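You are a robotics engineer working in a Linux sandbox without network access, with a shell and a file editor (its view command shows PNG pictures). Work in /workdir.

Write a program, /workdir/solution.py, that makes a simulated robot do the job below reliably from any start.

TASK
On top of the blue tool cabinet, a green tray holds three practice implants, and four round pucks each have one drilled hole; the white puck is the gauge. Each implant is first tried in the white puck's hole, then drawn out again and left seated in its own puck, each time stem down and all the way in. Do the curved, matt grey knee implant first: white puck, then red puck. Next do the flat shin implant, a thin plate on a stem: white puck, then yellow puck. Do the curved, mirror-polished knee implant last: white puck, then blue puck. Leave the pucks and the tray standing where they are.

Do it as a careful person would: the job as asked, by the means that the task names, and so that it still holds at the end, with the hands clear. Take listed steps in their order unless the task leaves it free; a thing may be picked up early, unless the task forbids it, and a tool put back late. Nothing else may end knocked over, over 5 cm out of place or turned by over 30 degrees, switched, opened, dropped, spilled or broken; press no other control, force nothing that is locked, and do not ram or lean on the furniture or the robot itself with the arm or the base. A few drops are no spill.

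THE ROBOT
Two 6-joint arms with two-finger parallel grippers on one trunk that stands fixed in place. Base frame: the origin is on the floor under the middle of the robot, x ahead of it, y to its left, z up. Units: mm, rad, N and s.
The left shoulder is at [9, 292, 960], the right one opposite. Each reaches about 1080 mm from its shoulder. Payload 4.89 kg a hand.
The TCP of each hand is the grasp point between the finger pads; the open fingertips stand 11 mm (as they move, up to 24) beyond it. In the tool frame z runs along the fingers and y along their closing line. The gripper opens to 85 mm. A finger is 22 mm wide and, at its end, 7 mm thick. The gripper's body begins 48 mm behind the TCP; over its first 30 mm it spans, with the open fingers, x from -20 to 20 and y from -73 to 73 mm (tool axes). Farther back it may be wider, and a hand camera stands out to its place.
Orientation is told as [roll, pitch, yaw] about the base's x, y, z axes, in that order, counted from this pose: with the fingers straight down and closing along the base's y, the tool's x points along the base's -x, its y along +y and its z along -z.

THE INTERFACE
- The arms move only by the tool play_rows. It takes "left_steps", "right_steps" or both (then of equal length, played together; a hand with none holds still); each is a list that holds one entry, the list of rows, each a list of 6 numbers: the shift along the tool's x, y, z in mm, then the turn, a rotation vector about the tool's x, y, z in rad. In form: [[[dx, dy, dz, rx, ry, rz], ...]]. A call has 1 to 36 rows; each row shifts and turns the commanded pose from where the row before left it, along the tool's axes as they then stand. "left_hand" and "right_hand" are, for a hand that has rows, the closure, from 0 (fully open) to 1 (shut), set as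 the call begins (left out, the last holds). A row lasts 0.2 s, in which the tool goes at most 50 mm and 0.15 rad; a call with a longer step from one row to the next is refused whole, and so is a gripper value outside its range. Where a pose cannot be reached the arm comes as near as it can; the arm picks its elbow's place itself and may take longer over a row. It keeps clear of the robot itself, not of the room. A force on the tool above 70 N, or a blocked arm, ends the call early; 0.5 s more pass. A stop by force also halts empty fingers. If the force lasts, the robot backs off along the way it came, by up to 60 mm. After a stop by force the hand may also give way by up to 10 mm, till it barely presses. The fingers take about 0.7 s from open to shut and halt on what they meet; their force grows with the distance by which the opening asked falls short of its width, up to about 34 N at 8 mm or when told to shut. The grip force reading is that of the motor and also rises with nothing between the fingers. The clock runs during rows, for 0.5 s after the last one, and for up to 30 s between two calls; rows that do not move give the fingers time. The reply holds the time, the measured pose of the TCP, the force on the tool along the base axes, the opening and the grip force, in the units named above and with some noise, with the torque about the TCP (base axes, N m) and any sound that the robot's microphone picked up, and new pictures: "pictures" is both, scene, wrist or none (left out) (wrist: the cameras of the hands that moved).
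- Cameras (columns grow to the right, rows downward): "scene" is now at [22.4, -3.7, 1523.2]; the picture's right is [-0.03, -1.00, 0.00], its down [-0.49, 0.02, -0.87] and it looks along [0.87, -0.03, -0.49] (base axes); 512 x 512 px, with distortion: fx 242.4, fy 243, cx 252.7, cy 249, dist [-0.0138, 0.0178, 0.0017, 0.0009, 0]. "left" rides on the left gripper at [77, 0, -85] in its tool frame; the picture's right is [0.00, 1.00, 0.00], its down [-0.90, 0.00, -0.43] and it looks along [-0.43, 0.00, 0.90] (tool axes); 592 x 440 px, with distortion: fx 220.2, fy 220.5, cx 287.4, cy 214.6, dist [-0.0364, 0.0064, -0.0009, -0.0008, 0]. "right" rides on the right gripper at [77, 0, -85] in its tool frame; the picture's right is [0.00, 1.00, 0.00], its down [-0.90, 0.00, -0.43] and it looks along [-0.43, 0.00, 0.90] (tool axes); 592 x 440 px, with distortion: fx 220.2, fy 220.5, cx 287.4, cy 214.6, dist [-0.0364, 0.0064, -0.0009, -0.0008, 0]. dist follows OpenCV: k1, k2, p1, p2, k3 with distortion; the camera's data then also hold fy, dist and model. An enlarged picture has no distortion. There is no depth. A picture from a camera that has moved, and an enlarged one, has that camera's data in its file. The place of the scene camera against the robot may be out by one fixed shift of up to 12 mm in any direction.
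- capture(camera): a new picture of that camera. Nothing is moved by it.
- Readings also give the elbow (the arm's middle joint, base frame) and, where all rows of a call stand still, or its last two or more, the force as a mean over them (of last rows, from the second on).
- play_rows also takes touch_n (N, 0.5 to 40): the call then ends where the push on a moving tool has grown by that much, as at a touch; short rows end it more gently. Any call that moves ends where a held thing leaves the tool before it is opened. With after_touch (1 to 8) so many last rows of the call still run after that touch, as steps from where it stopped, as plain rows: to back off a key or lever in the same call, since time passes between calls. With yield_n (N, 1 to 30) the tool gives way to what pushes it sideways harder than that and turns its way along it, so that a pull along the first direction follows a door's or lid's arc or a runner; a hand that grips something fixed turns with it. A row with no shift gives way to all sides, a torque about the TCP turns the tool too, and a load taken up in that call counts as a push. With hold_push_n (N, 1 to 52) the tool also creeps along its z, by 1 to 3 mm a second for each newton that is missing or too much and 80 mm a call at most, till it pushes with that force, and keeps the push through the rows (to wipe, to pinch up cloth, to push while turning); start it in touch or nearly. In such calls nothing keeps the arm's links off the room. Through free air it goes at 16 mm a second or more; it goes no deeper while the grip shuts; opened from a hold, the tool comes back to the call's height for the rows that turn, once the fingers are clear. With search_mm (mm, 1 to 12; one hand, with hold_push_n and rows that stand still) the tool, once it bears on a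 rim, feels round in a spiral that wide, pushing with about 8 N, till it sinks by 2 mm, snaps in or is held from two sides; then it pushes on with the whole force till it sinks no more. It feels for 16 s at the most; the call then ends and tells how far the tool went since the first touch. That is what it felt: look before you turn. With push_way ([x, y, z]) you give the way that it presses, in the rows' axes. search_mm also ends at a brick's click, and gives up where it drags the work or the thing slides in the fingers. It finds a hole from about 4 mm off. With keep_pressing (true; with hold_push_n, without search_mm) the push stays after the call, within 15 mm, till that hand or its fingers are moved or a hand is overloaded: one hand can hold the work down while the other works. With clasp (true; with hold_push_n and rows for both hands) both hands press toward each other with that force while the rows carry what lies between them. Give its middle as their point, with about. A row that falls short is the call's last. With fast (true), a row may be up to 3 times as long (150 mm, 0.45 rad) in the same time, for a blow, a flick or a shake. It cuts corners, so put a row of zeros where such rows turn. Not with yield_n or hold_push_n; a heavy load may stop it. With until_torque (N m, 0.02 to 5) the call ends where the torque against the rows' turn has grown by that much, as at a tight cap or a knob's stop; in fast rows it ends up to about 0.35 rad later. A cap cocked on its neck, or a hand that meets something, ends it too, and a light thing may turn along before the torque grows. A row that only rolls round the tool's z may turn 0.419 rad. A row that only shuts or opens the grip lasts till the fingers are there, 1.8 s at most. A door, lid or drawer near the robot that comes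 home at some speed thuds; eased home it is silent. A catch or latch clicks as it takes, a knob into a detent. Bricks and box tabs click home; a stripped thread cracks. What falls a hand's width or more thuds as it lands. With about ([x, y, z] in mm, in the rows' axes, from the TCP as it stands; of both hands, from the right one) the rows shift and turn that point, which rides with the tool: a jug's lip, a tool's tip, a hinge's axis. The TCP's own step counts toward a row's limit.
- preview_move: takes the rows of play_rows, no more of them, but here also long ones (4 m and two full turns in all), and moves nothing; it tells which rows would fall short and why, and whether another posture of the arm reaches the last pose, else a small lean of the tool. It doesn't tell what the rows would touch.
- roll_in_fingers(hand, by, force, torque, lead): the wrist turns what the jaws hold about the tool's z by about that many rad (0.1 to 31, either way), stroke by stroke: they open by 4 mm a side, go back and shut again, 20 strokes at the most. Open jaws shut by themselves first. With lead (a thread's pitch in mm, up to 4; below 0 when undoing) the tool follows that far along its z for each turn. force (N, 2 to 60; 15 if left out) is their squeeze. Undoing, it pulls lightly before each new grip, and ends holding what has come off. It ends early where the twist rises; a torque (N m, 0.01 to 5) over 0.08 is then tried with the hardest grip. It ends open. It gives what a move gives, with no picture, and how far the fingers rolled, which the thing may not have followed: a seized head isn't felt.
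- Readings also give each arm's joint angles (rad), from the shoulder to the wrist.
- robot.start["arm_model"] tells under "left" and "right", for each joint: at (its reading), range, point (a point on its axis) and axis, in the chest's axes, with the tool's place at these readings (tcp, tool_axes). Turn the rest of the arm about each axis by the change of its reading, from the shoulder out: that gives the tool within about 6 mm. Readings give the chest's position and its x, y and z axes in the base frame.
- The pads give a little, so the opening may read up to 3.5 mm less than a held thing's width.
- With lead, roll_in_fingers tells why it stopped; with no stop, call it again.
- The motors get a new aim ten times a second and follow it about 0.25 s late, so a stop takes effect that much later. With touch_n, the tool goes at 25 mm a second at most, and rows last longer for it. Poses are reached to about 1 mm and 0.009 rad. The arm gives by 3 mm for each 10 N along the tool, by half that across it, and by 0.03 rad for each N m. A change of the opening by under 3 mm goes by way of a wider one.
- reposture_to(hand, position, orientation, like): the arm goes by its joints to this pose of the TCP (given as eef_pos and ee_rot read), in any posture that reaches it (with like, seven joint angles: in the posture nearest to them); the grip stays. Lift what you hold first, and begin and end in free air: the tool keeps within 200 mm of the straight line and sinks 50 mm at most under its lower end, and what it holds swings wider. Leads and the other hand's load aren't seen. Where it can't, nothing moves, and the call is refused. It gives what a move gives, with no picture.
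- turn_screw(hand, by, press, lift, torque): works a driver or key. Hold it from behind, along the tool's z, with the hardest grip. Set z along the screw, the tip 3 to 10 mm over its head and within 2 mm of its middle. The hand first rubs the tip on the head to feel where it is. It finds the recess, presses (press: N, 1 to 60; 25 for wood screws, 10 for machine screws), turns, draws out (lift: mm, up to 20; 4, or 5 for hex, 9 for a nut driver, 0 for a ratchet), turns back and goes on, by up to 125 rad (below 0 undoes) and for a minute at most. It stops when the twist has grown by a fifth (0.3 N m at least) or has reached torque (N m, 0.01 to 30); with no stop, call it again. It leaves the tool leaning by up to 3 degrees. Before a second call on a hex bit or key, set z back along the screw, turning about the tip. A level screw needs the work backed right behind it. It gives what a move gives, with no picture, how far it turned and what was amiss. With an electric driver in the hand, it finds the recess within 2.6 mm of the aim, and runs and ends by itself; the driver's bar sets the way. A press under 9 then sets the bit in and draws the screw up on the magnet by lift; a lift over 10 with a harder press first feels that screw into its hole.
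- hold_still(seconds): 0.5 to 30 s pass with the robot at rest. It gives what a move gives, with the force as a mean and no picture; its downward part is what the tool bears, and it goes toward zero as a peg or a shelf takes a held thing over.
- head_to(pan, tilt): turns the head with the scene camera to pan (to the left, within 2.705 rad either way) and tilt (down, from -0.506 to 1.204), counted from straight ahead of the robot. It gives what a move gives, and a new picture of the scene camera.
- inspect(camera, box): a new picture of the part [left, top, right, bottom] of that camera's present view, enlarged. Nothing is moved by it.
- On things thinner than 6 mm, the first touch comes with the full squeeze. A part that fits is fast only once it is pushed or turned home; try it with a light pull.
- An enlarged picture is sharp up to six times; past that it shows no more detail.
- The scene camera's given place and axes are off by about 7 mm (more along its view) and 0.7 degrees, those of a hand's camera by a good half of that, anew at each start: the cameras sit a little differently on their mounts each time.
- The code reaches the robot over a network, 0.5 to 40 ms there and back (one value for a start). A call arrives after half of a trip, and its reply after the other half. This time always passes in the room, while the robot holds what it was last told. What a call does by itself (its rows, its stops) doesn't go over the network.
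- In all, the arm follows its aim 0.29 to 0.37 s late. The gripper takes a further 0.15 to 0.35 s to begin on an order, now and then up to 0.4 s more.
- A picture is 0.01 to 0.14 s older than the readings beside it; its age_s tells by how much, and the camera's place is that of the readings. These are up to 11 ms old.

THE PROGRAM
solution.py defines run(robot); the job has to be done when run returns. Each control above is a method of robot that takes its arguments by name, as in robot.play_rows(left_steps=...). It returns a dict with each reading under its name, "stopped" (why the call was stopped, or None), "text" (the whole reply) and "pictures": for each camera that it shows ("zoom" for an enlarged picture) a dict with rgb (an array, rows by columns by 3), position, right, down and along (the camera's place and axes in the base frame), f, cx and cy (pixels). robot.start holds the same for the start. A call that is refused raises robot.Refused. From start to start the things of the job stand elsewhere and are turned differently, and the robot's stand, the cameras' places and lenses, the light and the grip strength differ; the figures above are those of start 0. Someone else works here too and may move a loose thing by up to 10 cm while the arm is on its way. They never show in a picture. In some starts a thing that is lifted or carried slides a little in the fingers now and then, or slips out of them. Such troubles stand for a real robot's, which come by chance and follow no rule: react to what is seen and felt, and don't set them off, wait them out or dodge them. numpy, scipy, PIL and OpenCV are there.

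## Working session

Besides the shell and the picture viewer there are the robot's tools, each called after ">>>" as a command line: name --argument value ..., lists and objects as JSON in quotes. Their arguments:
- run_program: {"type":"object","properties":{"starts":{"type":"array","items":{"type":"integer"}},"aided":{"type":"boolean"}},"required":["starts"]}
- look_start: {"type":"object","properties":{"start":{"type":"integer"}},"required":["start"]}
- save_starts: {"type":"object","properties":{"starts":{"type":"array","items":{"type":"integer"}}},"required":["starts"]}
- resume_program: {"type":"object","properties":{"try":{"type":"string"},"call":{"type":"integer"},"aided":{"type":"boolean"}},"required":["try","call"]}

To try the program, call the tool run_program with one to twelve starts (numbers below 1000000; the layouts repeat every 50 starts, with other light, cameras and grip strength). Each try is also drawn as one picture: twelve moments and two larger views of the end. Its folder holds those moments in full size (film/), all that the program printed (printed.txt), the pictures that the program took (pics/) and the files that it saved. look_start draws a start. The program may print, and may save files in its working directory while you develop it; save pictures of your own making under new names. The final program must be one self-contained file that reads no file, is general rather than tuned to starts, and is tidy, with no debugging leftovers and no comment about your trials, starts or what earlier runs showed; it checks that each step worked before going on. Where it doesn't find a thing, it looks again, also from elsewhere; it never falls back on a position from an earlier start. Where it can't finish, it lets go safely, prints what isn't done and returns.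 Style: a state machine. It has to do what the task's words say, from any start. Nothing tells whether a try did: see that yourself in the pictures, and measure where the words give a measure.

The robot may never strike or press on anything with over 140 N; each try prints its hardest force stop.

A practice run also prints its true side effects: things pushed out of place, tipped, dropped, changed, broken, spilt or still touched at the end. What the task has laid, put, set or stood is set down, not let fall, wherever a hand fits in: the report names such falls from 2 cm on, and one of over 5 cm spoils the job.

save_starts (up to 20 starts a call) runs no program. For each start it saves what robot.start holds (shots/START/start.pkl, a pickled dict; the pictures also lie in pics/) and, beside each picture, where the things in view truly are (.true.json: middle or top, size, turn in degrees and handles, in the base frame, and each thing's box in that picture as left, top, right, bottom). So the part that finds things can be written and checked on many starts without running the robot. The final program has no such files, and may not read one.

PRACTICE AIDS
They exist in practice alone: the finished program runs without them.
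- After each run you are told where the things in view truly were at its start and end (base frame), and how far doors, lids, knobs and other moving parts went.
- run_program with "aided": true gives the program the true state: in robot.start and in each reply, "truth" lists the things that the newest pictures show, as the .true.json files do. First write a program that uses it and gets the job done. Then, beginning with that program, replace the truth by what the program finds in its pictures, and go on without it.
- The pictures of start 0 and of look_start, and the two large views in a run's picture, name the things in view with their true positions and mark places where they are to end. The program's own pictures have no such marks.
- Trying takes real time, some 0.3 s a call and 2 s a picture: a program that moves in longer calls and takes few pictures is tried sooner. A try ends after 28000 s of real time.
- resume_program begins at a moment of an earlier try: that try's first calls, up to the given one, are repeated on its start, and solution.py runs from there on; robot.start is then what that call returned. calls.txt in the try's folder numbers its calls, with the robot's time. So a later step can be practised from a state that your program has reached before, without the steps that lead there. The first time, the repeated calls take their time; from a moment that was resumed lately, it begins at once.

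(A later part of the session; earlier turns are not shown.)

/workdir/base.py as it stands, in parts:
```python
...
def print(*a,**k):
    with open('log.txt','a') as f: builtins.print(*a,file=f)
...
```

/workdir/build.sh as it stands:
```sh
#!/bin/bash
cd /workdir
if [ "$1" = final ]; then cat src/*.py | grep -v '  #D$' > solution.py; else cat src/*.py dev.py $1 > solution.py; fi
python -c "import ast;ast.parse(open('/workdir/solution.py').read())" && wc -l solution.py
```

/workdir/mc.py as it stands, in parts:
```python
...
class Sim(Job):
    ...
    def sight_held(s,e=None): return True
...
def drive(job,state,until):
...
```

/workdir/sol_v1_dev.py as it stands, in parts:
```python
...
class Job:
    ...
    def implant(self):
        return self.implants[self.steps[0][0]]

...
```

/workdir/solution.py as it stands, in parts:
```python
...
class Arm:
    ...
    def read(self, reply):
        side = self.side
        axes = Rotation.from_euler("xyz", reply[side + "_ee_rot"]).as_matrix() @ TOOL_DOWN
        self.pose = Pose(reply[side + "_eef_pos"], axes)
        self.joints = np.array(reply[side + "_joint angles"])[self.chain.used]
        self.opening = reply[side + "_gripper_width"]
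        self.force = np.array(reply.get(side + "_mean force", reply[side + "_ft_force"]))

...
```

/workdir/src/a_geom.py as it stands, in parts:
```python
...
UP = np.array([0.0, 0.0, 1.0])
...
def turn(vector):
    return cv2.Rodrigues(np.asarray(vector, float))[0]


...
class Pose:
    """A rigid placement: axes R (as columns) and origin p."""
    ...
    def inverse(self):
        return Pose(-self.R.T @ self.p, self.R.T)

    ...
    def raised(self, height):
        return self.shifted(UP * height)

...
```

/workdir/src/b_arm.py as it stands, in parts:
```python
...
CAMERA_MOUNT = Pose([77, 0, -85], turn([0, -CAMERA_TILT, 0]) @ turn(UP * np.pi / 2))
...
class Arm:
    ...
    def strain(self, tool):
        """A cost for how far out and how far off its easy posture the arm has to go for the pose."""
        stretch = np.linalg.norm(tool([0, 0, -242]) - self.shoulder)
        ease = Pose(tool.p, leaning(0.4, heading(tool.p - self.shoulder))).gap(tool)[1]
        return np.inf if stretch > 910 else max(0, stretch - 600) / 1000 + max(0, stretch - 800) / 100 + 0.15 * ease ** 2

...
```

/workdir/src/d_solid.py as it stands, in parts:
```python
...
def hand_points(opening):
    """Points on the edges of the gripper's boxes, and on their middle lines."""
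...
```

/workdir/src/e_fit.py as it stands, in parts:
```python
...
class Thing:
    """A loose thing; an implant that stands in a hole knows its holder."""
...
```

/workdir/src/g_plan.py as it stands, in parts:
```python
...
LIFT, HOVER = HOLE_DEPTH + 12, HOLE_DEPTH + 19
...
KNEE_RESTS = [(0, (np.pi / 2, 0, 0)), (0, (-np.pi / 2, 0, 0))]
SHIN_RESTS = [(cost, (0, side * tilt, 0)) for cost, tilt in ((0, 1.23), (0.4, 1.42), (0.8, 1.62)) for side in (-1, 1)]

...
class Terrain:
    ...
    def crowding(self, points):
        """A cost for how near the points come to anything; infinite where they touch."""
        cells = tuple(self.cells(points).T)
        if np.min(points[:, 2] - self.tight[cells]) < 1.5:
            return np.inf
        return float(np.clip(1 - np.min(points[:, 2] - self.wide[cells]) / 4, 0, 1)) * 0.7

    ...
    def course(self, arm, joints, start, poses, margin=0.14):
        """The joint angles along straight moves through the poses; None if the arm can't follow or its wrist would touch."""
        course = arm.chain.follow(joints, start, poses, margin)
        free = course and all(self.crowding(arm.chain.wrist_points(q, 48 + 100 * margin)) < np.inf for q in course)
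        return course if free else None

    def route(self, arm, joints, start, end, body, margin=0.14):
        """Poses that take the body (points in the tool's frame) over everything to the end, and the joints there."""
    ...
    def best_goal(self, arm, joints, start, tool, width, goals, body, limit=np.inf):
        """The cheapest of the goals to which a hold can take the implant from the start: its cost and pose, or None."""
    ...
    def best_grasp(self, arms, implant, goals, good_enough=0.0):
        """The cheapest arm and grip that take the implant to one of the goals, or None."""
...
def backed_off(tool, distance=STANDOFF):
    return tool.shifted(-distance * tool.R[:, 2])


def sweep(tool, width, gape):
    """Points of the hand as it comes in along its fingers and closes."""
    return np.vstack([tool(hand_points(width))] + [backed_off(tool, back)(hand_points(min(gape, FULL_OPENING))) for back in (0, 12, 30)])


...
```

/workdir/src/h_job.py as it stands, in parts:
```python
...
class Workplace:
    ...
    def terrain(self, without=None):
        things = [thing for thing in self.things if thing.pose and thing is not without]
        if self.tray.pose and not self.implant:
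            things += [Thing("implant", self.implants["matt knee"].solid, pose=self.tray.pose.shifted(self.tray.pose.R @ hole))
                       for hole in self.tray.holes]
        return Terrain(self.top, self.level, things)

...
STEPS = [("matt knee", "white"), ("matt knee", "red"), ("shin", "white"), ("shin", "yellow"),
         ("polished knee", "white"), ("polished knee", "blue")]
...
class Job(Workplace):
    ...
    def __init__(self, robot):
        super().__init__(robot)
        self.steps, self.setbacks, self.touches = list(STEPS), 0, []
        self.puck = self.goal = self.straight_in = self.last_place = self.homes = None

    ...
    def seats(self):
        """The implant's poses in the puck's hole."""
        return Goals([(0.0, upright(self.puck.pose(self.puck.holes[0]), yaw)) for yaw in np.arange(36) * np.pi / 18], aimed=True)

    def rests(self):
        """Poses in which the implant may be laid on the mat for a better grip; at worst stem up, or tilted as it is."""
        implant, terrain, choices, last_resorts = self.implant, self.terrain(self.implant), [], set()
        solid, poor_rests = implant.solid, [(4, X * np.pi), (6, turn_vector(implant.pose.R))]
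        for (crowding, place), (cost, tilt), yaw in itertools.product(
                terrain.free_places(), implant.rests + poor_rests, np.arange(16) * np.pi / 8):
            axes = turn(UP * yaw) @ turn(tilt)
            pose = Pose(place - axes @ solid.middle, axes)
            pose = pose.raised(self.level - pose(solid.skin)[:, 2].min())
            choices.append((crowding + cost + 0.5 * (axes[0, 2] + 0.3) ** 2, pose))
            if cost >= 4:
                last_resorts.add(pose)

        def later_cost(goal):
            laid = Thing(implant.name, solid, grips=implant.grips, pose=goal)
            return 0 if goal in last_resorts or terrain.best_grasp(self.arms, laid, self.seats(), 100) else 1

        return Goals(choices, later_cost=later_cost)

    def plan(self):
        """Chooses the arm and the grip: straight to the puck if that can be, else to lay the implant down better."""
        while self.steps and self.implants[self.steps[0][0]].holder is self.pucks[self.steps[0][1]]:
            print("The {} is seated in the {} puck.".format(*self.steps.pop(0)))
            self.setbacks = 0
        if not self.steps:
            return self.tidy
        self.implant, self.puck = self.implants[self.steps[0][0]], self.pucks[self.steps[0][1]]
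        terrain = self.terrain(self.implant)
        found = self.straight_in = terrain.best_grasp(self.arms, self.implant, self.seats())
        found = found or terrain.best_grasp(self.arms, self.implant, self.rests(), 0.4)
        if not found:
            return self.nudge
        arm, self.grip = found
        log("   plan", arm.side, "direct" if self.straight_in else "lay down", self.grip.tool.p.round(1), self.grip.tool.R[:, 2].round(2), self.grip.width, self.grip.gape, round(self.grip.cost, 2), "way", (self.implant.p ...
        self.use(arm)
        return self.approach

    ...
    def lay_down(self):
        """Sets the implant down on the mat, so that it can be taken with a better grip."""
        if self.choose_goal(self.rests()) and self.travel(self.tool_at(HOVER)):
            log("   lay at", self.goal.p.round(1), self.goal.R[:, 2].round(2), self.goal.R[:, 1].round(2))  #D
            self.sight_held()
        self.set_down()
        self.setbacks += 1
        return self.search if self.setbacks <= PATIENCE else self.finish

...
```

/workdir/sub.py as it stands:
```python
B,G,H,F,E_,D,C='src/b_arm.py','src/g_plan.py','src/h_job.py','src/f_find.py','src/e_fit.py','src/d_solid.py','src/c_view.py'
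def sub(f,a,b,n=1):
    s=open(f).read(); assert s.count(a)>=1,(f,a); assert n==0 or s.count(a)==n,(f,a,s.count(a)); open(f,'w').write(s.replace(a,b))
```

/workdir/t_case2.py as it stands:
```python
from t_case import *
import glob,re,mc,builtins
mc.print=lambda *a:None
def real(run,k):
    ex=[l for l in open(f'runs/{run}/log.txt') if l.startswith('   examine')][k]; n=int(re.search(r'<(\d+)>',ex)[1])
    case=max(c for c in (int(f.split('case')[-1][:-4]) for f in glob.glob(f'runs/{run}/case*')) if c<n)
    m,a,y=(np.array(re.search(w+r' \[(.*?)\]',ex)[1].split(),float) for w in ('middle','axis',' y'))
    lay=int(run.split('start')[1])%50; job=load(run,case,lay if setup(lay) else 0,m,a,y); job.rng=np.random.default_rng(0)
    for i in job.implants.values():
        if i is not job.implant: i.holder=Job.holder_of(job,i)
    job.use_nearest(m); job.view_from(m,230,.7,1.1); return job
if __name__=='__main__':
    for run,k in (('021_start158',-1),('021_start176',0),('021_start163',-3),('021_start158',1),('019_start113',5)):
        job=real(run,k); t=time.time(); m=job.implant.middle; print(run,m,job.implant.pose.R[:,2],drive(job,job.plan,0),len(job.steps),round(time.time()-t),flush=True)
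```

View /workdir/pics/m1.png

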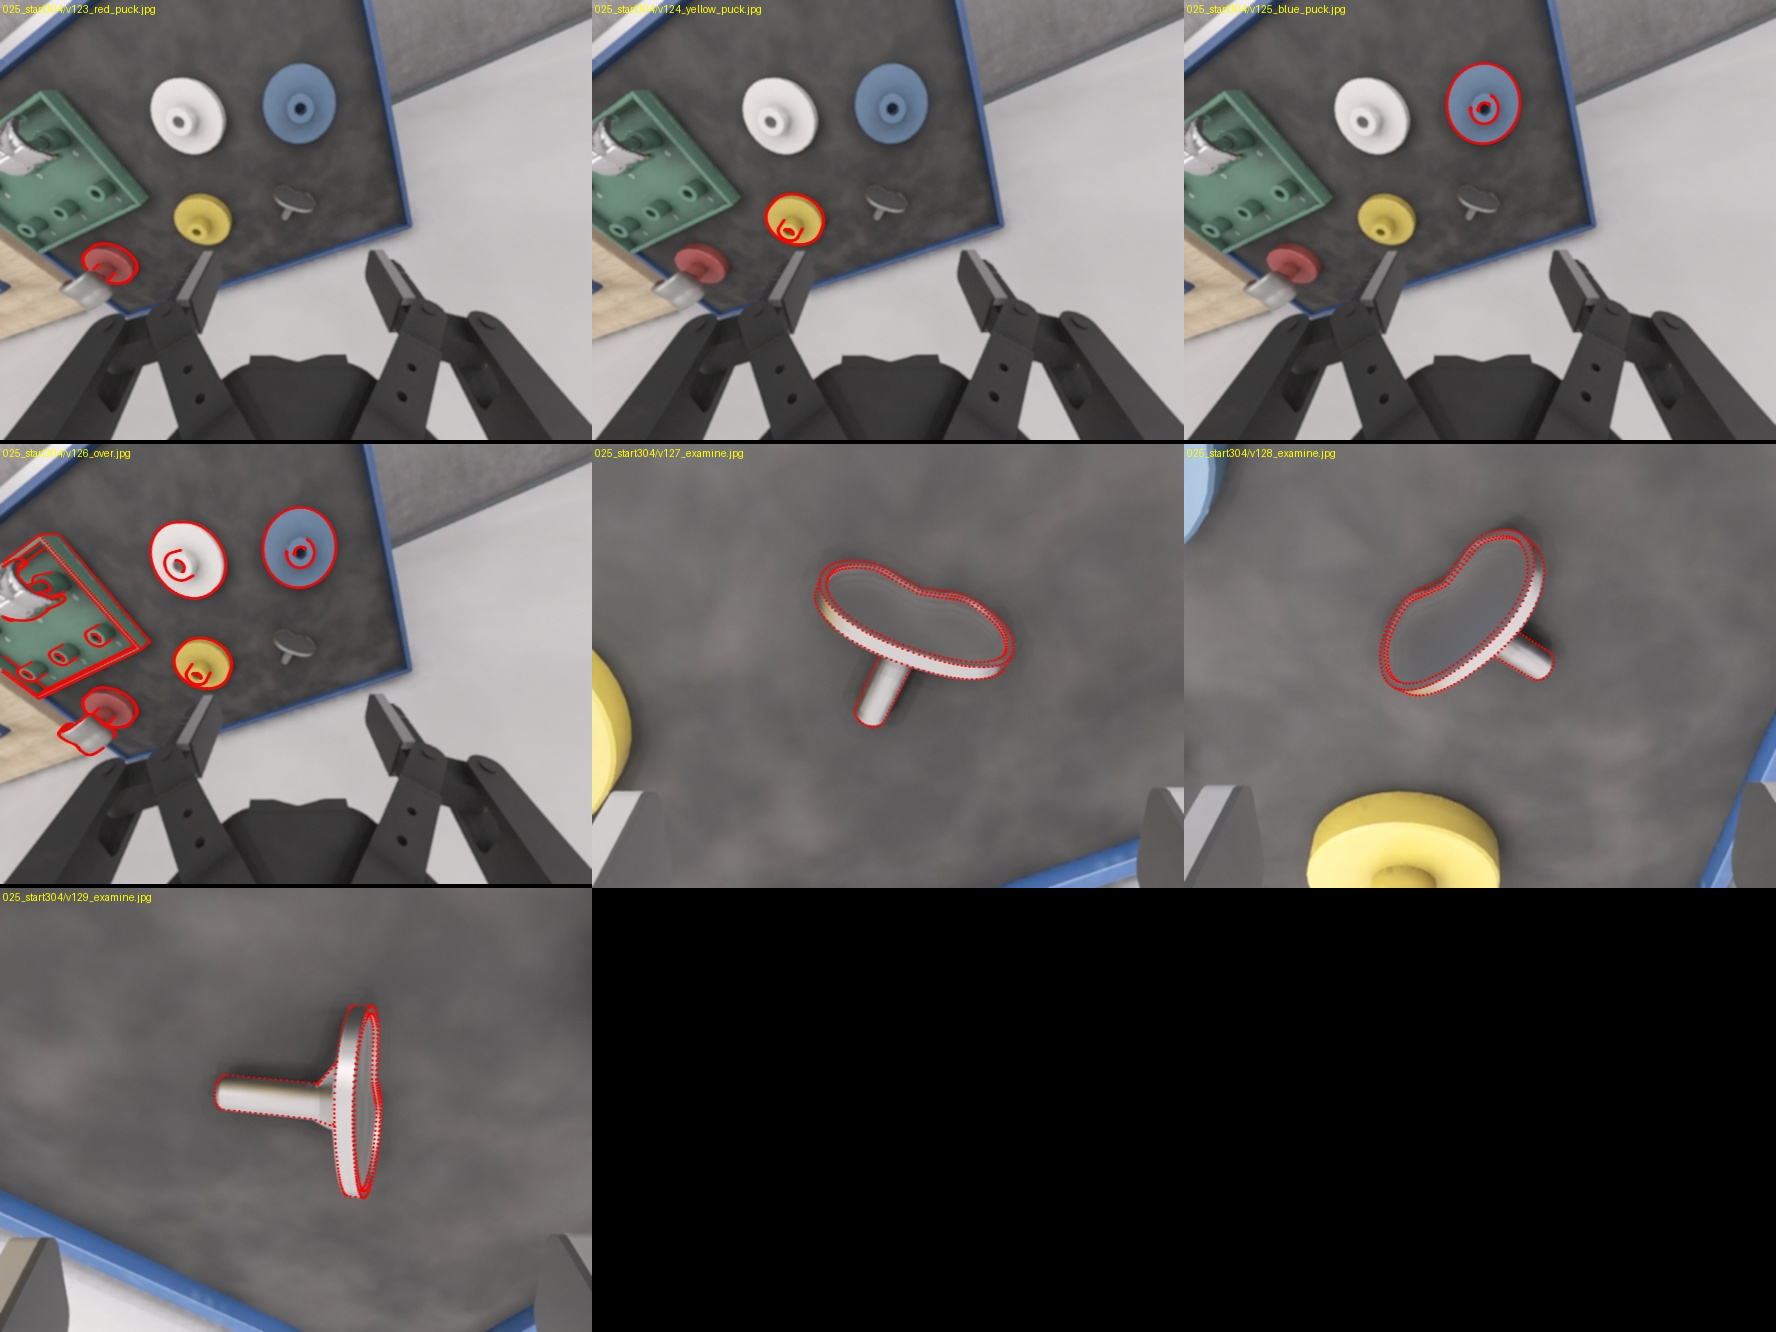

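```bash
cd /workdir && cat t_case.py && cat > t_case3.py <<'EOF'
from t_case2 import *
job=real('025_start304',5); imp=job.implant; T=job.terrain(imp); goals=job.seats()
print(imp.middle,imp.pose.R[:,2],job.top)
import collections
def why(pose0):
    out=collections.Counter()
    for grip in imp.grips:
        if grip.aiming_cost==np.inf or not grip.is_free: continue
        pose=pose0@grip.tool; key=(grip.width,round(float(np.arccos(-grip.tool.R[2,2])),2))
        if pose.R[2,2]>=-0.2: continue
        if T.crowding(sweep(pose,grip.width,grip.gape))==np.inf: out[key,'crowded']+=1; continue
        for arm in job.arms:
            if arm.strain(pose)==np.inf: r='strain'
            else:
                way=T.route(arm,arm.joints,arm.pose,backed_off(pose),hand_points(grip.gape))
                if not way: r='route'
                else:
                    c=T.course(arm,way[1],backed_off(pose),[pose,pose.raised(LIFT)])
                    if not c: r='course'
                    else:
                        body=np.vstack([hand_points(grip.width),grip.tool.inverse()(imp.solid.skin[::5])])
                        r='OK' if T.best_goal(arm,c[-1],pose.raised(LIFT),grip.tool,grip.width,goals,body) else 'goal'
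            out[key,arm.side+' '+r+' cam%+.0f'%pose.R[2,0]]+=1
    for k in sorted(out):
        if k[0][0]==69 or k[1]!='crowded': print(k,out[k])
why(imp.pose)
print('planned'); ax=turn(UP*2.356)@turn((0,1.23,0)) if (turn(UP*2.356)@turn((0,1.23,0)))[0,1]>0 else turn(UP*(2.356-np.pi))@turn((0,-1.23,0)); print(ax[:,2],ax[:,1]); why(Pose((781,89,965.6),ax))
for g in imp.grips:
    if g.width==69 and g.cost==1.0 and g.tool.R[2,2]<-0.2: print(g.tool.R[:,2],g.tool.R[:,1],g.aiming_cost,g.is_free,g.tool(CAMERA_MOUNT.p))
EOF
python t_case3.py
```

```text
import sys; sys.argv=sys.argv[:1]
from mc import *
np.set_printoptions(precision=2,suppress=True,linewidth=200)
def load(run,case,layout,middle,axis,y):
    c=pickle.load(open(f'runs/{run}/case{case:03d}.pkl','rb')); job=setup(layout); job.top,job.level=c['top'],c['level']
    for t in job.things:
        if c['things'][t.name]: t.pose=Pose(*c['things'][t.name])
    imp=job.implant=job.implants[c['name']]; z=unit(axis); y=unit(y-z*(z@y)); R=np.array([np.cross(y,z),y,z]).T
    imp.pose=Pose(middle-R@imp.solid.middle,R); imp.holder=None; job.steps=[(c['name'],c['puck'].split()[0])]; return job
def grip_like(imp,p,w): return min(imp.grips,key=lambda g:np.linalg.norm(g.tool.p-p)+20*np.linalg.norm(g.tool.R[:,2]-w))
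if __name__=='__main__':
    import glob
    for run,case,lay,m,a,y in (('019_start105',42,5,[829.4,153.7,998.8],[0.09,0.31,-0.95],[-0.96,0.28,0]),('019_start105',279,5,[951.8,290.1,997.6],[-0.08,-0.52,-0.85],[0.99,-0.15,0]),('019_start113',120,13,[703.3,135.4,989.5],[-0.71,-0.7,0],[0,0,1])):
        job=load(run,case,lay,np.array(m),np.array(a),np.array(y,float)); job.use_nearest(job.implant.middle); job.view_from(job.implant.middle,230,.7,1.1); job.plan(); arm=job.arm; g=job.grip
        tool=job.implant.pose@g.tool; print(run,arm.side,g.tool.p,tool.p,tool.R.T,'top',job.top.ravel())
        way=job.terrain().route(arm,arm.joints,arm.aim,backed_off(tool),hand_points(g.gape)); q=arm.chain.follow(way[1],backed_off(tool),[tool])[-1]
        print('q',q,arm.chain.low,arm.chain.high); print(arm.chain.forward(q)[1]); print('course',np.array(arm.chain.follow(arm.joints,arm.aim,way[0]))[::3])Traceback (most recent call last):
  File "/workdir/t_case3.py", line 2, in <module>
    job=real('025_start304',5); imp=job.implant; T=job.terrain(imp); goals=job.seats()
                                                                           ~~~~~~~~~^^
  File "/tmp/mc_src2692.py", line 1488, in seats
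    return Goals([(0.0, upright(self.puck.pose(self.puck.holes[0]), yaw)) for yaw in np.arange(36) * np.pi / 18], aimed=True)
                                ^^^^^^^^^^^^^^
AttributeError: 'NoneType' object has no attribute 'pose'
```

```bash
cd /workdir && sed -i "s/imp=job.implant; T=job.terrain(imp)/job.puck=job.pucks['yellow']; imp=job.implant; T=job.terrain(imp)/" t_case3.py && python t_case3.py
```

```text
[765.3 105.9 974.1] [-0.67  0.68  0.28] [[ 427. -403.]
 [ 883.  277.]]
((69, 0.0), 'crowded') 8
((69, 0.15), 'crowded') 8
((69, 0.3), 'crowded') 8
((69, 0.45), 'crowded') 2
((69, 0.45), 'left route cam+1') 2
((69, 0.45), 'right route cam+1') 2
((69, 0.6), 'crowded') 2
((69, 0.6), 'left route cam+1') 2
((69, 0.6), 'right route cam+1') 2
((69, 0.75), 'crowded') 2
((69, 0.75), 'left route cam+1') 2
((69, 0.75), 'right route cam+1') 2
((69, 0.9), 'crowded') 2
((69, 0.9), 'left course cam+0') 2
((69, 0.9), 'right strain cam+0') 2
planned
[-0.67  0.67  0.33] [0.71 0.71 0.  ]
((69, 0.0), 'crowded') 8
((69, 0.15), 'crowded') 8
((69, 0.3), 'crowded') 4
((69, 0.3), 'left route cam+1') 4
((69, 0.3), 'right route cam+1') 4
((69, 0.45), 'left route cam+1') 4
((69, 0.45), 'right OK cam+1') 4
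((69, 0.6), 'left route cam+1') 4
((69, 0.6), 'right route cam+1') 4
((69, 0.75), 'left route cam+0') 4
((69, 0.75), 'right route cam+0') 4
((69, 0.9), 'left course cam+0') 4
((69, 0.9), 'right route cam+0') 4
[-0.98 -0.   -0.22] [0. 1. 0.] inf True [ 68.44   0.   143.28]
[-0.98 -0.   -0.22] [-0. -1. -0.] inf True [102.17   0.    -6.98]
[-0.93 -0.   -0.36] [0. 1. 0.] inf True [ 53.59   0.   152.45]
[-0.93 -0.   -0.36] [-0. -1. -0.] inf True [109.39   0.     8.91]
[-0.87 -0.   -0.5 ] [0. 1. 0.] inf True [ 37.53   0.   159.29]
[-0.87 -0.   -0.5 ] [-0. -1. -0.] inf True [114.15   0.    25.71]
[-0.78 -0.   -0.62] [0. 1. 0.] inf True [ 20.62   0.   163.66]
[-0.78 -0.   -0.62] [-0. -1. -0.] 0.8749999999999998 True [116.35   0.    43.03]
[-0.68 -0.   -0.73] [0. 1. 0.] inf True [  3.26   0.   165.46]
[-0.68 -0.   -0.73] [-0. -1. -0.] 0.6499999999999999 True [115.94   0.    60.49]
[-0.56 -0.   -0.83] [0. 1. 0.] inf True [-14.18   0.   164.64]
[-0.56 -0.   -0.83] [-0. -1. -0.] 0.42499999999999993 True [112.92   0.    77.68]
[-0.43 -0.   -0.9 ] [0. 1. 0.] inf True [-31.31   0.   161.22]
[-0.43 -0.   -0.9 ] [-0. -1. -0.] 0.2000000000000001 True [107.36   0.    94.23]
[-0.3  -0.   -0.96] [0. 1. 0.] 0.22499999999999987 True [-47.72   0.   155.28]
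[-0.3  -0.   -0.96] [-0. -1. -0.] 0.4249999999999999 True [ 99.4    0.   109.77]
[-0.15 -0.   -0.99] [0. 1. 0.] 0.44999999999999957 True [-63.07   0.   146.95]
[-0.15 -0.   -0.99] [-0. -1. -0.] 0.6499999999999996 True [ 89.2    0.   123.94]
[ 0.  0. -1.] [0. 1. 0.] 0.675 True [-77.     0.   136.43]
[ 0.  0. -1.] [-0. -1. -0.] 0.875 True [ 77.     0.   136.43]
[ 0.15  0.   -0.99] [0. 1. 0.] 0.44999999999999957 True [-89.2    0.   123.94]
[ 0.15  0.   -0.99] [-0. -1. -0.] inf True [ 63.07   0.   146.95]
[ 0.3   0.   -0.96] [0. 1. 0.] 0.22499999999999987 True [-99.4    0.   109.77]
[ 0.3   0.   -0.96] [-0. -1. -0.] inf True [ 47.72   0.   155.28]
[ 0.43  0.   -0.9 ] [0. 1. 0.] 8.326672684688674e-17 True [-107.36    0.     94.23]
[ 0.43  0.   -0.9 ] [-0. -1. -0.] inf True [ 31.31   0.   161.22]
[ 0.56  0.   -0.83] [0. 1. 0.] 0.22499999999999995 True [-112.92    0.     77.68]
[ 0.56  0.   -0.83] [-0. -1. -0.] inf True [ 14.18   0.   164.64]
[ 0.68  0.   -0.73] [0. 1. 0.] 0.44999999999999996 True [-115.94    0.     60.49]
[ 0.68  0.   -0.73] [-0. -1. -0.] inf True [ -3.26   0.   165.46]
[ 0.78  0.   -0.62] [0. 1. 0.] 0.6749999999999998 True [-116.35    0.     43.03]
[ 0.78  0.   -0.62] [-0. -1. -0.] inf True [-20.62   0.   163.66]
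[ 0.87  0.   -0.5 ] [0. 1. 0.] inf True [-114.15    0.     25.71]
[ 0.87  0.   -0.5 ] [-0. -1. -0.] 0.9000000000000001 True [-37.53   0.   159.29]
[ 0.93  0.   -0.36] [0. 1. 0.] inf True [-109.39    0.      8.91]
[ 0.93  0.   -0.36] [-0. -1. -0.] inf True [-53.59   0.   152.45]
[ 0.98  0.   -0.22] [0. 1. 0.] inf True [-102.17    0.     -6.98]
[ 0.98  0.   -0.22] [-0. -1. -0.] inf True [-68.44   0.   143.28]
```

```bash
cd /workdir && python - <<'EOF'
from sub import *
sub(H,'''            choices.append((crowding + cost + 0.5 * (axes[0, 2] + 0.3) ** 2, pose))
''','''            repeats = sum(far < 60 and angle < 0.6 for far, angle in map(pose.gap, self.tried_rests))
            choices.append((crowding + cost + repeats + 0.5 * (axes[0, 2] + 0.3) ** 2, pose))
''')
sub(H,'''            laid = Thing(implant.name, solid, grips=implant.grips, pose=goal)
            return 0 if goal in last_resorts or terrain.best_grasp(self.arms, laid, self.seats(), 100) else 1
''','''            """A cost if no grip would take it on to the puck, should it settle a little turned either way."""
            laid = [Thing(implant.name, solid, grips=implant.grips, pose=Pose(goal.p, turn(UP * yaw) @ goal.R)) for yaw in (-0.15, 0.15)]
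            return 0 if goal in last_resorts else sum(0.6 for it in laid if not terrain.best_grasp(self.arms, it, self.seats(), 100))
''')
sub(H,"self.steps, self.setbacks, self.touches = list(STEPS), 0, []","self.steps, self.setbacks, self.touches, self.tried_rests = list(STEPS), 0, [], []")
sub(H,"            self.setbacks = 0\n","            self.setbacks, self.tried_rests = 0, []\n")
sub(H,'''self.goal.R[:, 1].round(2))  #D
            self.sight_held()
''','''self.goal.R[:, 1].round(2))  #D
            self.tried_rests.append(self.goal)
            self.sight_held()
''')
sub(G,"SHIN_RESTS = [(cost, (0, side * tilt, 0)) for cost, tilt in ((0, 1.23), (0.4, 1.42), (0.8, 1.62)) for side in (-1, 1)]",
      "SHIN_RESTS = [(cost, (0, tilt, 0)) for cost, tilt in ((0, 1.22), (0, -1.29), (0.4, 1.42), (0.4, -1.45), (0.8, 1.62), (0.8, -1.62))]")
EOF
cat > t_case4.py <<'EOF'
from t_case2 import *
for run,k in (('025_start304',2),('025_start304',3),('025_start304',5),('021_start158',-1),('021_start176',0),('021_start163',-3),('021_start158',1)):
    job=real(run,k); t=time.time(); m=job.implant.middle; print(run,m,job.implant.pose.R[:,2],drive(job,job.plan,0),len(job.steps),[(g.p.round(),g.R[:,2]) for g in job.tried_rests],round(time.time()-t),flush=True)
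EOF
export OMP_NUM_THREADS=1 OPENBLAS_NUM_THREADS=1; (timeout 500 python mc.py 2000 40 1 > mcA.txt 2>&1 &); timeout 500 python t_case4.py; timeout 300 python mc.py 3000 30 > mcB.txt 2>&1; cut -c1-150 mcA.txt mcB.txt
```

```text
025_start304 [663.9  22.9 974.6] [0.04 0.96 0.28] ['r-lay5.5', 'r69'] 0 [] 13
025_start304 [759.1 100.2 974.2] [-0.68  0.68  0.28] ['l-lay69', 'r69'] 0 [] 8
025_start304 [765.3 105.9 974.1] [-0.67  0.68  0.28] ['l-lay69', 'r69'] 0 [] 8
021_start158 [ 904.5 -300.9  999. ] [-0.33 -0.02 -0.94] ['r-lay12', 'r57'] 0 [] 5
021_start176 [ 913.7 -137.8  985.5] [-0.27  0.81  0.52] ['!nudge:no grip took the matt ', 'r-lay10', 'r57'] 0 [] 7
021_start163 [802.7 185.5 986. ] [ 0. -0. -1.] ['l-lay12', 'r69'] 0 [] 12
021_start158 [748.5  95.  989.8] [-0.39  0.92  0.  ] ['l-lay57', 'r57'] 0 [] 9
2000 OK  s7 shin 3 [ 880. -108.  972.] az 0.37 yz 0.00 l69 r60 short 0 0 4s
2001 OK  s0 shin 2 [542. 130. 986.] az -1.00 yz -0.00 l-lay12 l69 l43 short 0 0 29s
2002 OK  s25 shin 3 [787. -11. 984.] az -0.09 yz -0.00 l-lay5.5 r69 r60 short 0 0 4s
2003 OK  s23 shin 2 [752. 190. 986.] az -1.00 yz -0.00 l-lay12 r69 l43 short 0 0 8s
2004 OK  s21 shin 3 [787.  22. 977.] az 0.51 yz -0.80 l43 l60 short 0 0 1s
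2005 OK  s9 shin 3 [595. 115. 975.] az 0.30 yz -0.00 r69 r60 short 0 0 1s
2006 OK  s4 shin 3 [846. -58. 972.] az 0.37 yz -0.00 r-lay5.5 r69 r60 short 0 0 4s
2007 OK  s11 shin 3 [746.   4. 972.] az 0.37 yz 0.01 r69 r60 short 0 0 1s
2008 OK  s20 shin 3 [648.  46. 977.] az 0.43 yz -0.46 l-lay5.5 l69 l60 short 0 0 4s
2009 OK  s27 shin 2 [592. -88. 983.] az 0.45 yz 0.52 r-lay5.5 r69 l43 short 0 0 4s
2010 OK  s23 shin 2 [ 826. -100.  977.] az 0.51 yz -0.79 r43 r43 short 0 0 1s
2011 OK  s21 shin 3 [727. -27. 994.] az -0.07 yz 0.73 l43 l60 short 0 0 1s
2012 OK  s25 shin 2 [ 764. -144.  972.] az 0.37 yz 0.00 l-lay5.5 l69 r43 short 0 0 4s
2013 OK  s14 shin 2 [683. 119. 975.] az 0.30 yz 0.00 r-lay5.5 r69 r43 short 0 0 4s
2014 OK  s11 shin 3 [890. -25. 972.] az 0.37 yz -0.01 l-lay5.5 r69 r60 short 0 0 4s
2015 OK  s23 shin 3 [572.  91. 972.] az 0.37 yz -0.01 l-lay5.5 l69 l60 short 0 0 5s
2016 OK  s6 shin 3 [724.  56. 972.] az 0.37 yz -0.00 l-lay5.5 l69 l60 short 0 0 5s
2017 OK  s12 shin 3 [ 753. -124.  986.] az -1.00 yz 0.00 l-lay12 r69 r60 short 0 0 11s
2018 OK  s9 shin 2 [485. 114. 984.] az -0.07 yz -0.11 l-lay5.5 l69 l43 short 0 0 4s
2019 OK  s9 shin 2 [474.  75. 972.] az 0.37 yz -0.00 l-lay5.5 l69 r43 short 0 0 4s
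2020 OK  s1 shin 2 [563.   9. 987.] az -0.21 yz 0.00 l-lay5.5 l69 r43 short 0 0 9s
2021 OK  s22 shin 3 [ 750. -208.  986.] az -1.00 yz 0.00 l-lay12 r69 r60 short 0 0 8s
2022 BAD s21 shin 2 [ 844. -121.  975.] az 0.30 yz 0.00 !nudge:no grip took the shin  !nudge:no grip took the shin  !nudge:no grip took the shin  !nud
2023 OK  s14 shin 2 [684. -85. 987.] az 0.64 yz -0.08 l-lay5.5 r69 l43 short 0 0 4s
2024 OK  s7 shin 3 [ 880. -103.  986.] az -1.00 yz 0.00 r-lay12 r69 r60 short 0 0 9s
2025 OK  s13 shin 3 [714.  79. 978.] az 0.47 yz -0.61 l-lay5.5 l69 l60 short 0 0 4s
2026 OK  s25 shin 2 [ 624. -140. 1004.] az -0.79 yz 0.01 r-lay12 r69 l43 short 0 0 5s
2027 OK  s18 shin 2 [598. -34. 989.] az 0.46 yz 0.47 r69 l43 short 0 0 1s
2028 OK  s16 shin 2 [608.  77. 975.] az 0.30 yz 0.00 r-lay5.5 r69 l43 short 0 0 4s
2029 OK  s23 shin 2 [696.  23. 975.] az 0.30 yz -0.00 l-lay5.5 r69 l43 short 0 0 4s
2030 OK  s1 shin 2 [613. -34. 986.] az -1.00 yz 0.00 l-lay12 r69 r43 short 0 0 9s
2031 OK  s18 shin 2 [589. 110. 984.] az -0.12 yz 0.00 l-lay5.5 l69 r43 short 0 0 4s
2032 OK  s11 shin 3 [617. 123. 989.] az 0.15 yz 0.87 l-lay5.5 l69 r60 short 0 0 5s
2033 OK  s27 shin 2 [571.  50. 972.] az 0.37 yz 0.00 l69 l43 short 0 0 1s
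2034 OK  s13 shin 2 [ 658. -118.  984.] az 0.52 yz 0.15 l-lay5.5 l69 l43 short 0 0 6s
2035 BAD s9 shin 2 [ 856. -139.  993.] az 0.24 yz -0.81 !nudge:no grip took the shin  !nudge:no grip took the shin  !nudge:no grip took the shin  !nud
2036 OK  s5 shin 3 [756. 102. 972.] az 0.37 yz -0.02 l-lay69 l69 l60 short 0 0 4s
2037 OK  s25 shin 3 [811.  53. 972.] az 0.37 yz 0.00 l-lay69 l69 r60 short 0 0 4s
2038 OK  s28 shin 3 [857. -56. 980.] az 0.06 yz -0.00 r-lay5.5 r69 r60 short 0 0 10s
2039 OK  s26 shin 3 [637. 136. 972.] az 0.37 yz -0.00 l-lay5.5 l69 l60 short 0 0 5s
3000 OK  s23 shin 2 [ 735. -192.  995.] az -1.00 yz 0.02 l-lay12 r69 l43 short 0 0 14s
3001 OK  s9 poli 5 [606. 202. 990.] az 0.00 yz -1.00 l57 short 0 0 1s
3002 OK  s13 matt 0 [607.  20. 990.] az 0.00 yz 1.00 r57 r60 short 0 0 3s
3003 OK  s28 matt 0 [628. 204. 999.] az -1.00 yz 0.00 l-lay12 l57 r60 short 0 0 14s
3004 OK  s9 poli 5 [685. 149. 999.] az -1.00 yz 0.00 r-lay12 r57 short 0 0 10s
3005 OK  s17 matt 0 [530.  83. 997.] az -0.83 yz -0.00 r-lay12 l57 r60 short 0 0 9s
3006 OK  s4 matt 0 [ 570. -284. 1005.] az -0.84 yz -0.00 r-lay12 l57 r60 short 0 0 16s
3007 OK  s28 shin 2 [558.  37. 977.] az 0.44 yz 0.50 l-lay5.5 l69 r43 short 0 0 4s
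3008 OK  s23 poli 4 [666.  77. 990.] az 0.00 yz -1.00 r57 l60 short 0 0 1s
3009 OK  s7 poli 4 [680.  86. 997.] az -0.83 yz -0.00 r-lay12 l57 l60 short 0 0 8s
3010 OK  s29 matt 0 [ 613. -171.  991.] az 0.44 yz -0.01 !nudge:no grip took the matt  !nudge:no grip took the matt  r-lay12 r57 r57 short 0 0 15s
3011 OK  s27 poli 5 [605.  84. 990.] az 0.00 yz 1.00 r57 short 0 0 0s
3012 OK  s18 matt 1 [610. 143. 999.] az -0.99 yz 0.00 l-lay12 r57 r43 short 0 0 16s
3013 OK  s25 matt 0 [512. -54. 990.] az 0.00 yz 1.00 l-lay57 r57 r60 short 0 0 5s
3014 OK  s17 shin 2 [ 694. -187.  972.] az 0.37 yz -0.02 r-lay5.5 r69 l43 short 0 0 4s
3015 OK  s15 matt 0 [ 640. -266.  991.] az 0.45 yz 0.76 l-lay57 l57 r60 short 0 0 5s
3016 OK  s20 poli 4 [540. -72. 991.] az 0.47 yz 0.88 r57 l60 short 0 0 1s
3017 OK  s6 shin 2 [826. -22. 975.] az 0.30 yz -0.00 l-lay5.5 l69 r43 short 0 0 4s
3018 OK  s17 shin 2 [657.  -8. 993.] az -0.89 yz -0.02 l-lay12 r69 l43 short 0 0 10s
3019 OK  s26 shin 2 [864. 231. 986.] az -1.00 yz 0.00 l-lay12 r69 l43 short 0 0 8s
3020 OK  s18 poli 4 [ 545.   99. 1013.] az -0.07 yz 1.00 r57 l60 short 0 0 1s
3021 OK  s17 matt 1 [ 701. -174.  999.] az -1.00 yz 0.00 l-lay12 l57 l43 short 0 0 12s
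3022 OK  s26 shin 2 [ 665. -160.  980.] az 0.37 yz -0.00 r69 l43 short 0 0 1s
3023 OK  s10 matt 0 [ 633. -114. 1015.] az -0.70 yz -0.65 r-lay12 l57 r60 short 0 0 11s
3024 OK  s3 shin 2 [ 647. -296.  987.] az 0.52 yz -0.81 r43 r43 short 0 0 1s
3025 OK  s27 poli 4 [ 513.  150. 1003.] az 0.75 yz -0.34 r57 l60 short 0 0 1s
3026 OK  s6 poli 4 [ 579.  -17. 1013.] az -0.94 yz -0.29 l-lay12 r57 l60 short 0 0 9s
3027 OK  s10 matt 0 [ 608. -282. 1006.] az 0.66 yz -0.74 l60 r60 short 0 0 2s
3028 OK  s5 matt 1 [567. 116. 997.] az -0.83 yz -0.00 l-lay12 l57 r43 short 0 0 15s
3029 OK  s11 shin 3 [726.  50. 972.] az 0.37 yz 0.00 l69 r60 short 0 0 1s
```

```bash
cd /workdir && ./build.sh final && (python -m pyflakes solution.py 2>&1 | head); grep -n "log(\|show(\|keep_case\|#D\|open(\|truth\|pickle\|import " solution.py; grep -n "#" solution.py; awk 'length>130' solution.py | wc -l; python - <<'EOF'
import ast,re,collections
s=open('/workdir/solution.py').read(); t=ast.parse(s)
c=collections.Counter(re.findall(r'[A-Za-z_]\w*',s))
names=set()
for n in ast.walk(t):
    if isinstance(n,(ast.FunctionDef,ast.ClassDef)): names.add(n.name)
    if isinstance(n,ast.Name) and isinstance(n.ctx,ast.Store): names.add(n.id)
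    if isinstance(n,ast.arg): names.add(n.arg)
print('once',[n for n in names if c[n]==1])
st={n.attr for n in ast.walk(t) if isinstance(n,ast.Attribute) and isinstance(n.ctx,ast.Store)}
ld={n.attr for n in ast.walk(t) if isinstance(n,ast.Attribute) and isinstance(n.ctx,ast.Load)}
print('attrs never read',st-ld)
for f in ast.walk(t):
    if isinstance(f,ast.FunctionDef):
        S={n.id for n in ast.walk(f) if isinstance(n,ast.Name) and isinstance(n.ctx,ast.Store)}|{a.arg for a in f.args.args}
        L={n.id for n in ast.walk(f) if isinstance(n,ast.Name) and isinstance(n.ctx,ast.Load)}
        if S-L-{'_','self'}: print(f.name,S-L)
EOF
awk 'length>128 {print FILENAME": "FNR": "length}' solution.py
```

```text
1728 solution.py
python3.13: No module named pyflakes
1:import functools
2:import itertools
4:import cv2
5:import numpy as np
6:from scipy import ndimage
7:from scipy.spatial.transform import Rotation
301:        return cv2.GaussianBlur(np.log(self.rgb.astype(np.float32) + 30), (0, 0), 0.8)
9:# ---------------------------------------------------------------- geometry
80:# ---------------------------------------------------------------- the arms
239:# ---------------------------------------------------------------- pictures
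333:# ---------------------------------------------------------------- shapes
517:# ---------------------------------------------------------------- fitting shapes to pictures
605:# ---------------------------------------------------------------- finding things
693:# ---------------------------------------------------------------- finding an implant that lies anyhow
809:# ---------------------------------------------------------------- grips
816:# How an implant may be laid on the mat: a cost, and its tilt from upright as a rotation vector.
880:                pinch.aiming_cost = np.inf  # The heavy shell turns in a pinch: good only for laying it down.
900:# ---------------------------------------------------------------- planning moves
1093:# ---------------------------------------------------------------- the workplace and the hands
1102:# Places on the cabinet's top to look over, as shares of its depth and width, and the side to look from.
1350:# ---------------------------------------------------------------- the job
1356:# The distance, slant and swing from which a hand's camera looks at the gauge puck to be calibrated.
12
once ['__matmul__', '__call__']
attrs never read {'force'}
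solution.py: 248: 129
solution.py: 317: 131
solution.py: 677: 131
solution.py: 818: 131
solution.py: 855: 132
solution.py: 868: 137
solution.py: 897: 132
solution.py: 951: 131
solution.py: 1010: 130
solution.py: 1057: 132
solution.py: 1084: 137
solution.py: 1327: 130
solution.py: 1473: 131
solution.py: 1488: 129
solution.py: 1506: 137
solution.py: 1507: 133
```

```bash
cd /workdir && for f in src/*.py; do awk -v f=$f 'length>125 && $0 !~ /  #D$/ {print f":"FNR":"$0}' $f; done
```

```text
src/c_view.py:12:        self.hand = arm and (arm.pose.inverse(), hand_boxes(arm.opening)[[0, 3, 4, 5, 6, 7, 8]] + np.array([-0.7, 0.7])[:, None])
src/c_view.py:81:            change = change + self.sample(self.tones, beside + normal[:, None]) - self.sample(self.tones, beside - normal[:, None])
src/d_solid.py:149:    profile = [(44.6, 0), (46, 1.4), (46, 18.6), (44.6, 20), (16, 20), (16, 45.1), (15.1, 46), (7.9, 46), (6.9, 45), (6.9, 20)]
src/f_find.py:76:        fitted.append((trial.fit(views, scene, (1, 1, 0.5, 0.02, 0.02, 0.3), (3, 2, 1.5, 1, 0.6), Pose(trial.pose.p)), trial.pose))
src/f_find.py:183:            cells = np.rint(points[..., :2] * (distance / (distance + points[..., 2:])) / 1.5 + 55.5).astype(int).clip(0, 111)
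src/g_plan.py:12:SHIN_RESTS = [(cost, (0, tilt, 0)) for cost, tilt in ((0, 1.22), (0, -1.29), (0.4, 1.42), (0.4, -1.45), (0.8, 1.62), (0.8, -1.62))]
src/g_plan.py:49:            np.arange(-20, 22) * 0.15, (1, -1), ((bites[0], 24, 0), (bites[0], 12, 0.5), (bites[1], 24, 0.4), (bites[1], 12, 0.9))):
src/g_plan.py:62:    return [Grip(solid, np.array(edge, float), side * closing, turn(closing * skew) @ inward, width, bite, room, 1.5 + abs(skew) + extra)
src/g_plan.py:91:    return [grip for yaw in np.arange(6) * np.pi / 6 for grip in grips_about(solid, (0, 0, 38), turn(UP * yaw) @ X, 32, 0, (10, 7))]
src/g_plan.py:145:        near = [thing for thing in self.things if np.linalg.norm(line - thing.middle[:2], axis=1).min() < 140 + thing.solid.radius]
src/g_plan.py:204:            cost = np.mean(np.clip(self.tight[tuple(self.cells(pushed).T)] - pushed[:, 2], 0, 10)) + arm.strain(start) + rise / 40
src/g_plan.py:242:                    options += [(cost + least + arm.strain(pose) + 0.05 * arm.parked, least, arm, grip, pose) for arm in arms]
src/g_plan.py:251:                found = self.best_goal(arm, course[-1], pose.raised(LIFT), grip.tool, grip.width, goals, body, limit - cost + least)
src/g_plan.py:278:    return np.vstack([tool(hand_points(width))] + [backed_off(tool, back)(hand_points(min(gape, FULL_OPENING))) for back in (0, 12, 30)])
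src/h_job.py:47:            things += [Thing("implant", self.implants["matt knee"].solid, pose=self.tray.pose.shifted(self.tray.pose.R @ hole))
src/h_job.py:244:        fits = [best_pose(implant, views, self.things, matching_poses(implant.solid, views, place, all_turns(), 30), LYING_SLACK)]
src/h_job.py:249:        on_top = np.all(implant.middle > np.r_[self.top[0] + 15, self.level]) and np.all(implant.middle[:2] < self.top[1] - 15)
src/h_job.py:397:            fits = sorted(((*seated_poses(implant, tray, hole, views, self.holders), hole) for hole in holes), key=lambda f: -f[0])
src/h_job.py:415:        return Goals([(0.0, upright(self.puck.pose(self.puck.holes[0]), yaw)) for yaw in np.arange(36) * np.pi / 18], aimed=True)
src/h_job.py:433:            laid = [Thing(implant.name, solid, grips=implant.grips, pose=Pose(goal.p, turn(UP * yaw) @ goal.R)) for yaw in (-0.15, 0.15)]
src/h_job.py:434:            return 0 if goal in last_resorts else sum(0.6 for it in laid if not terrain.best_grasp(self.arms, it, self.seats(), 100))
```

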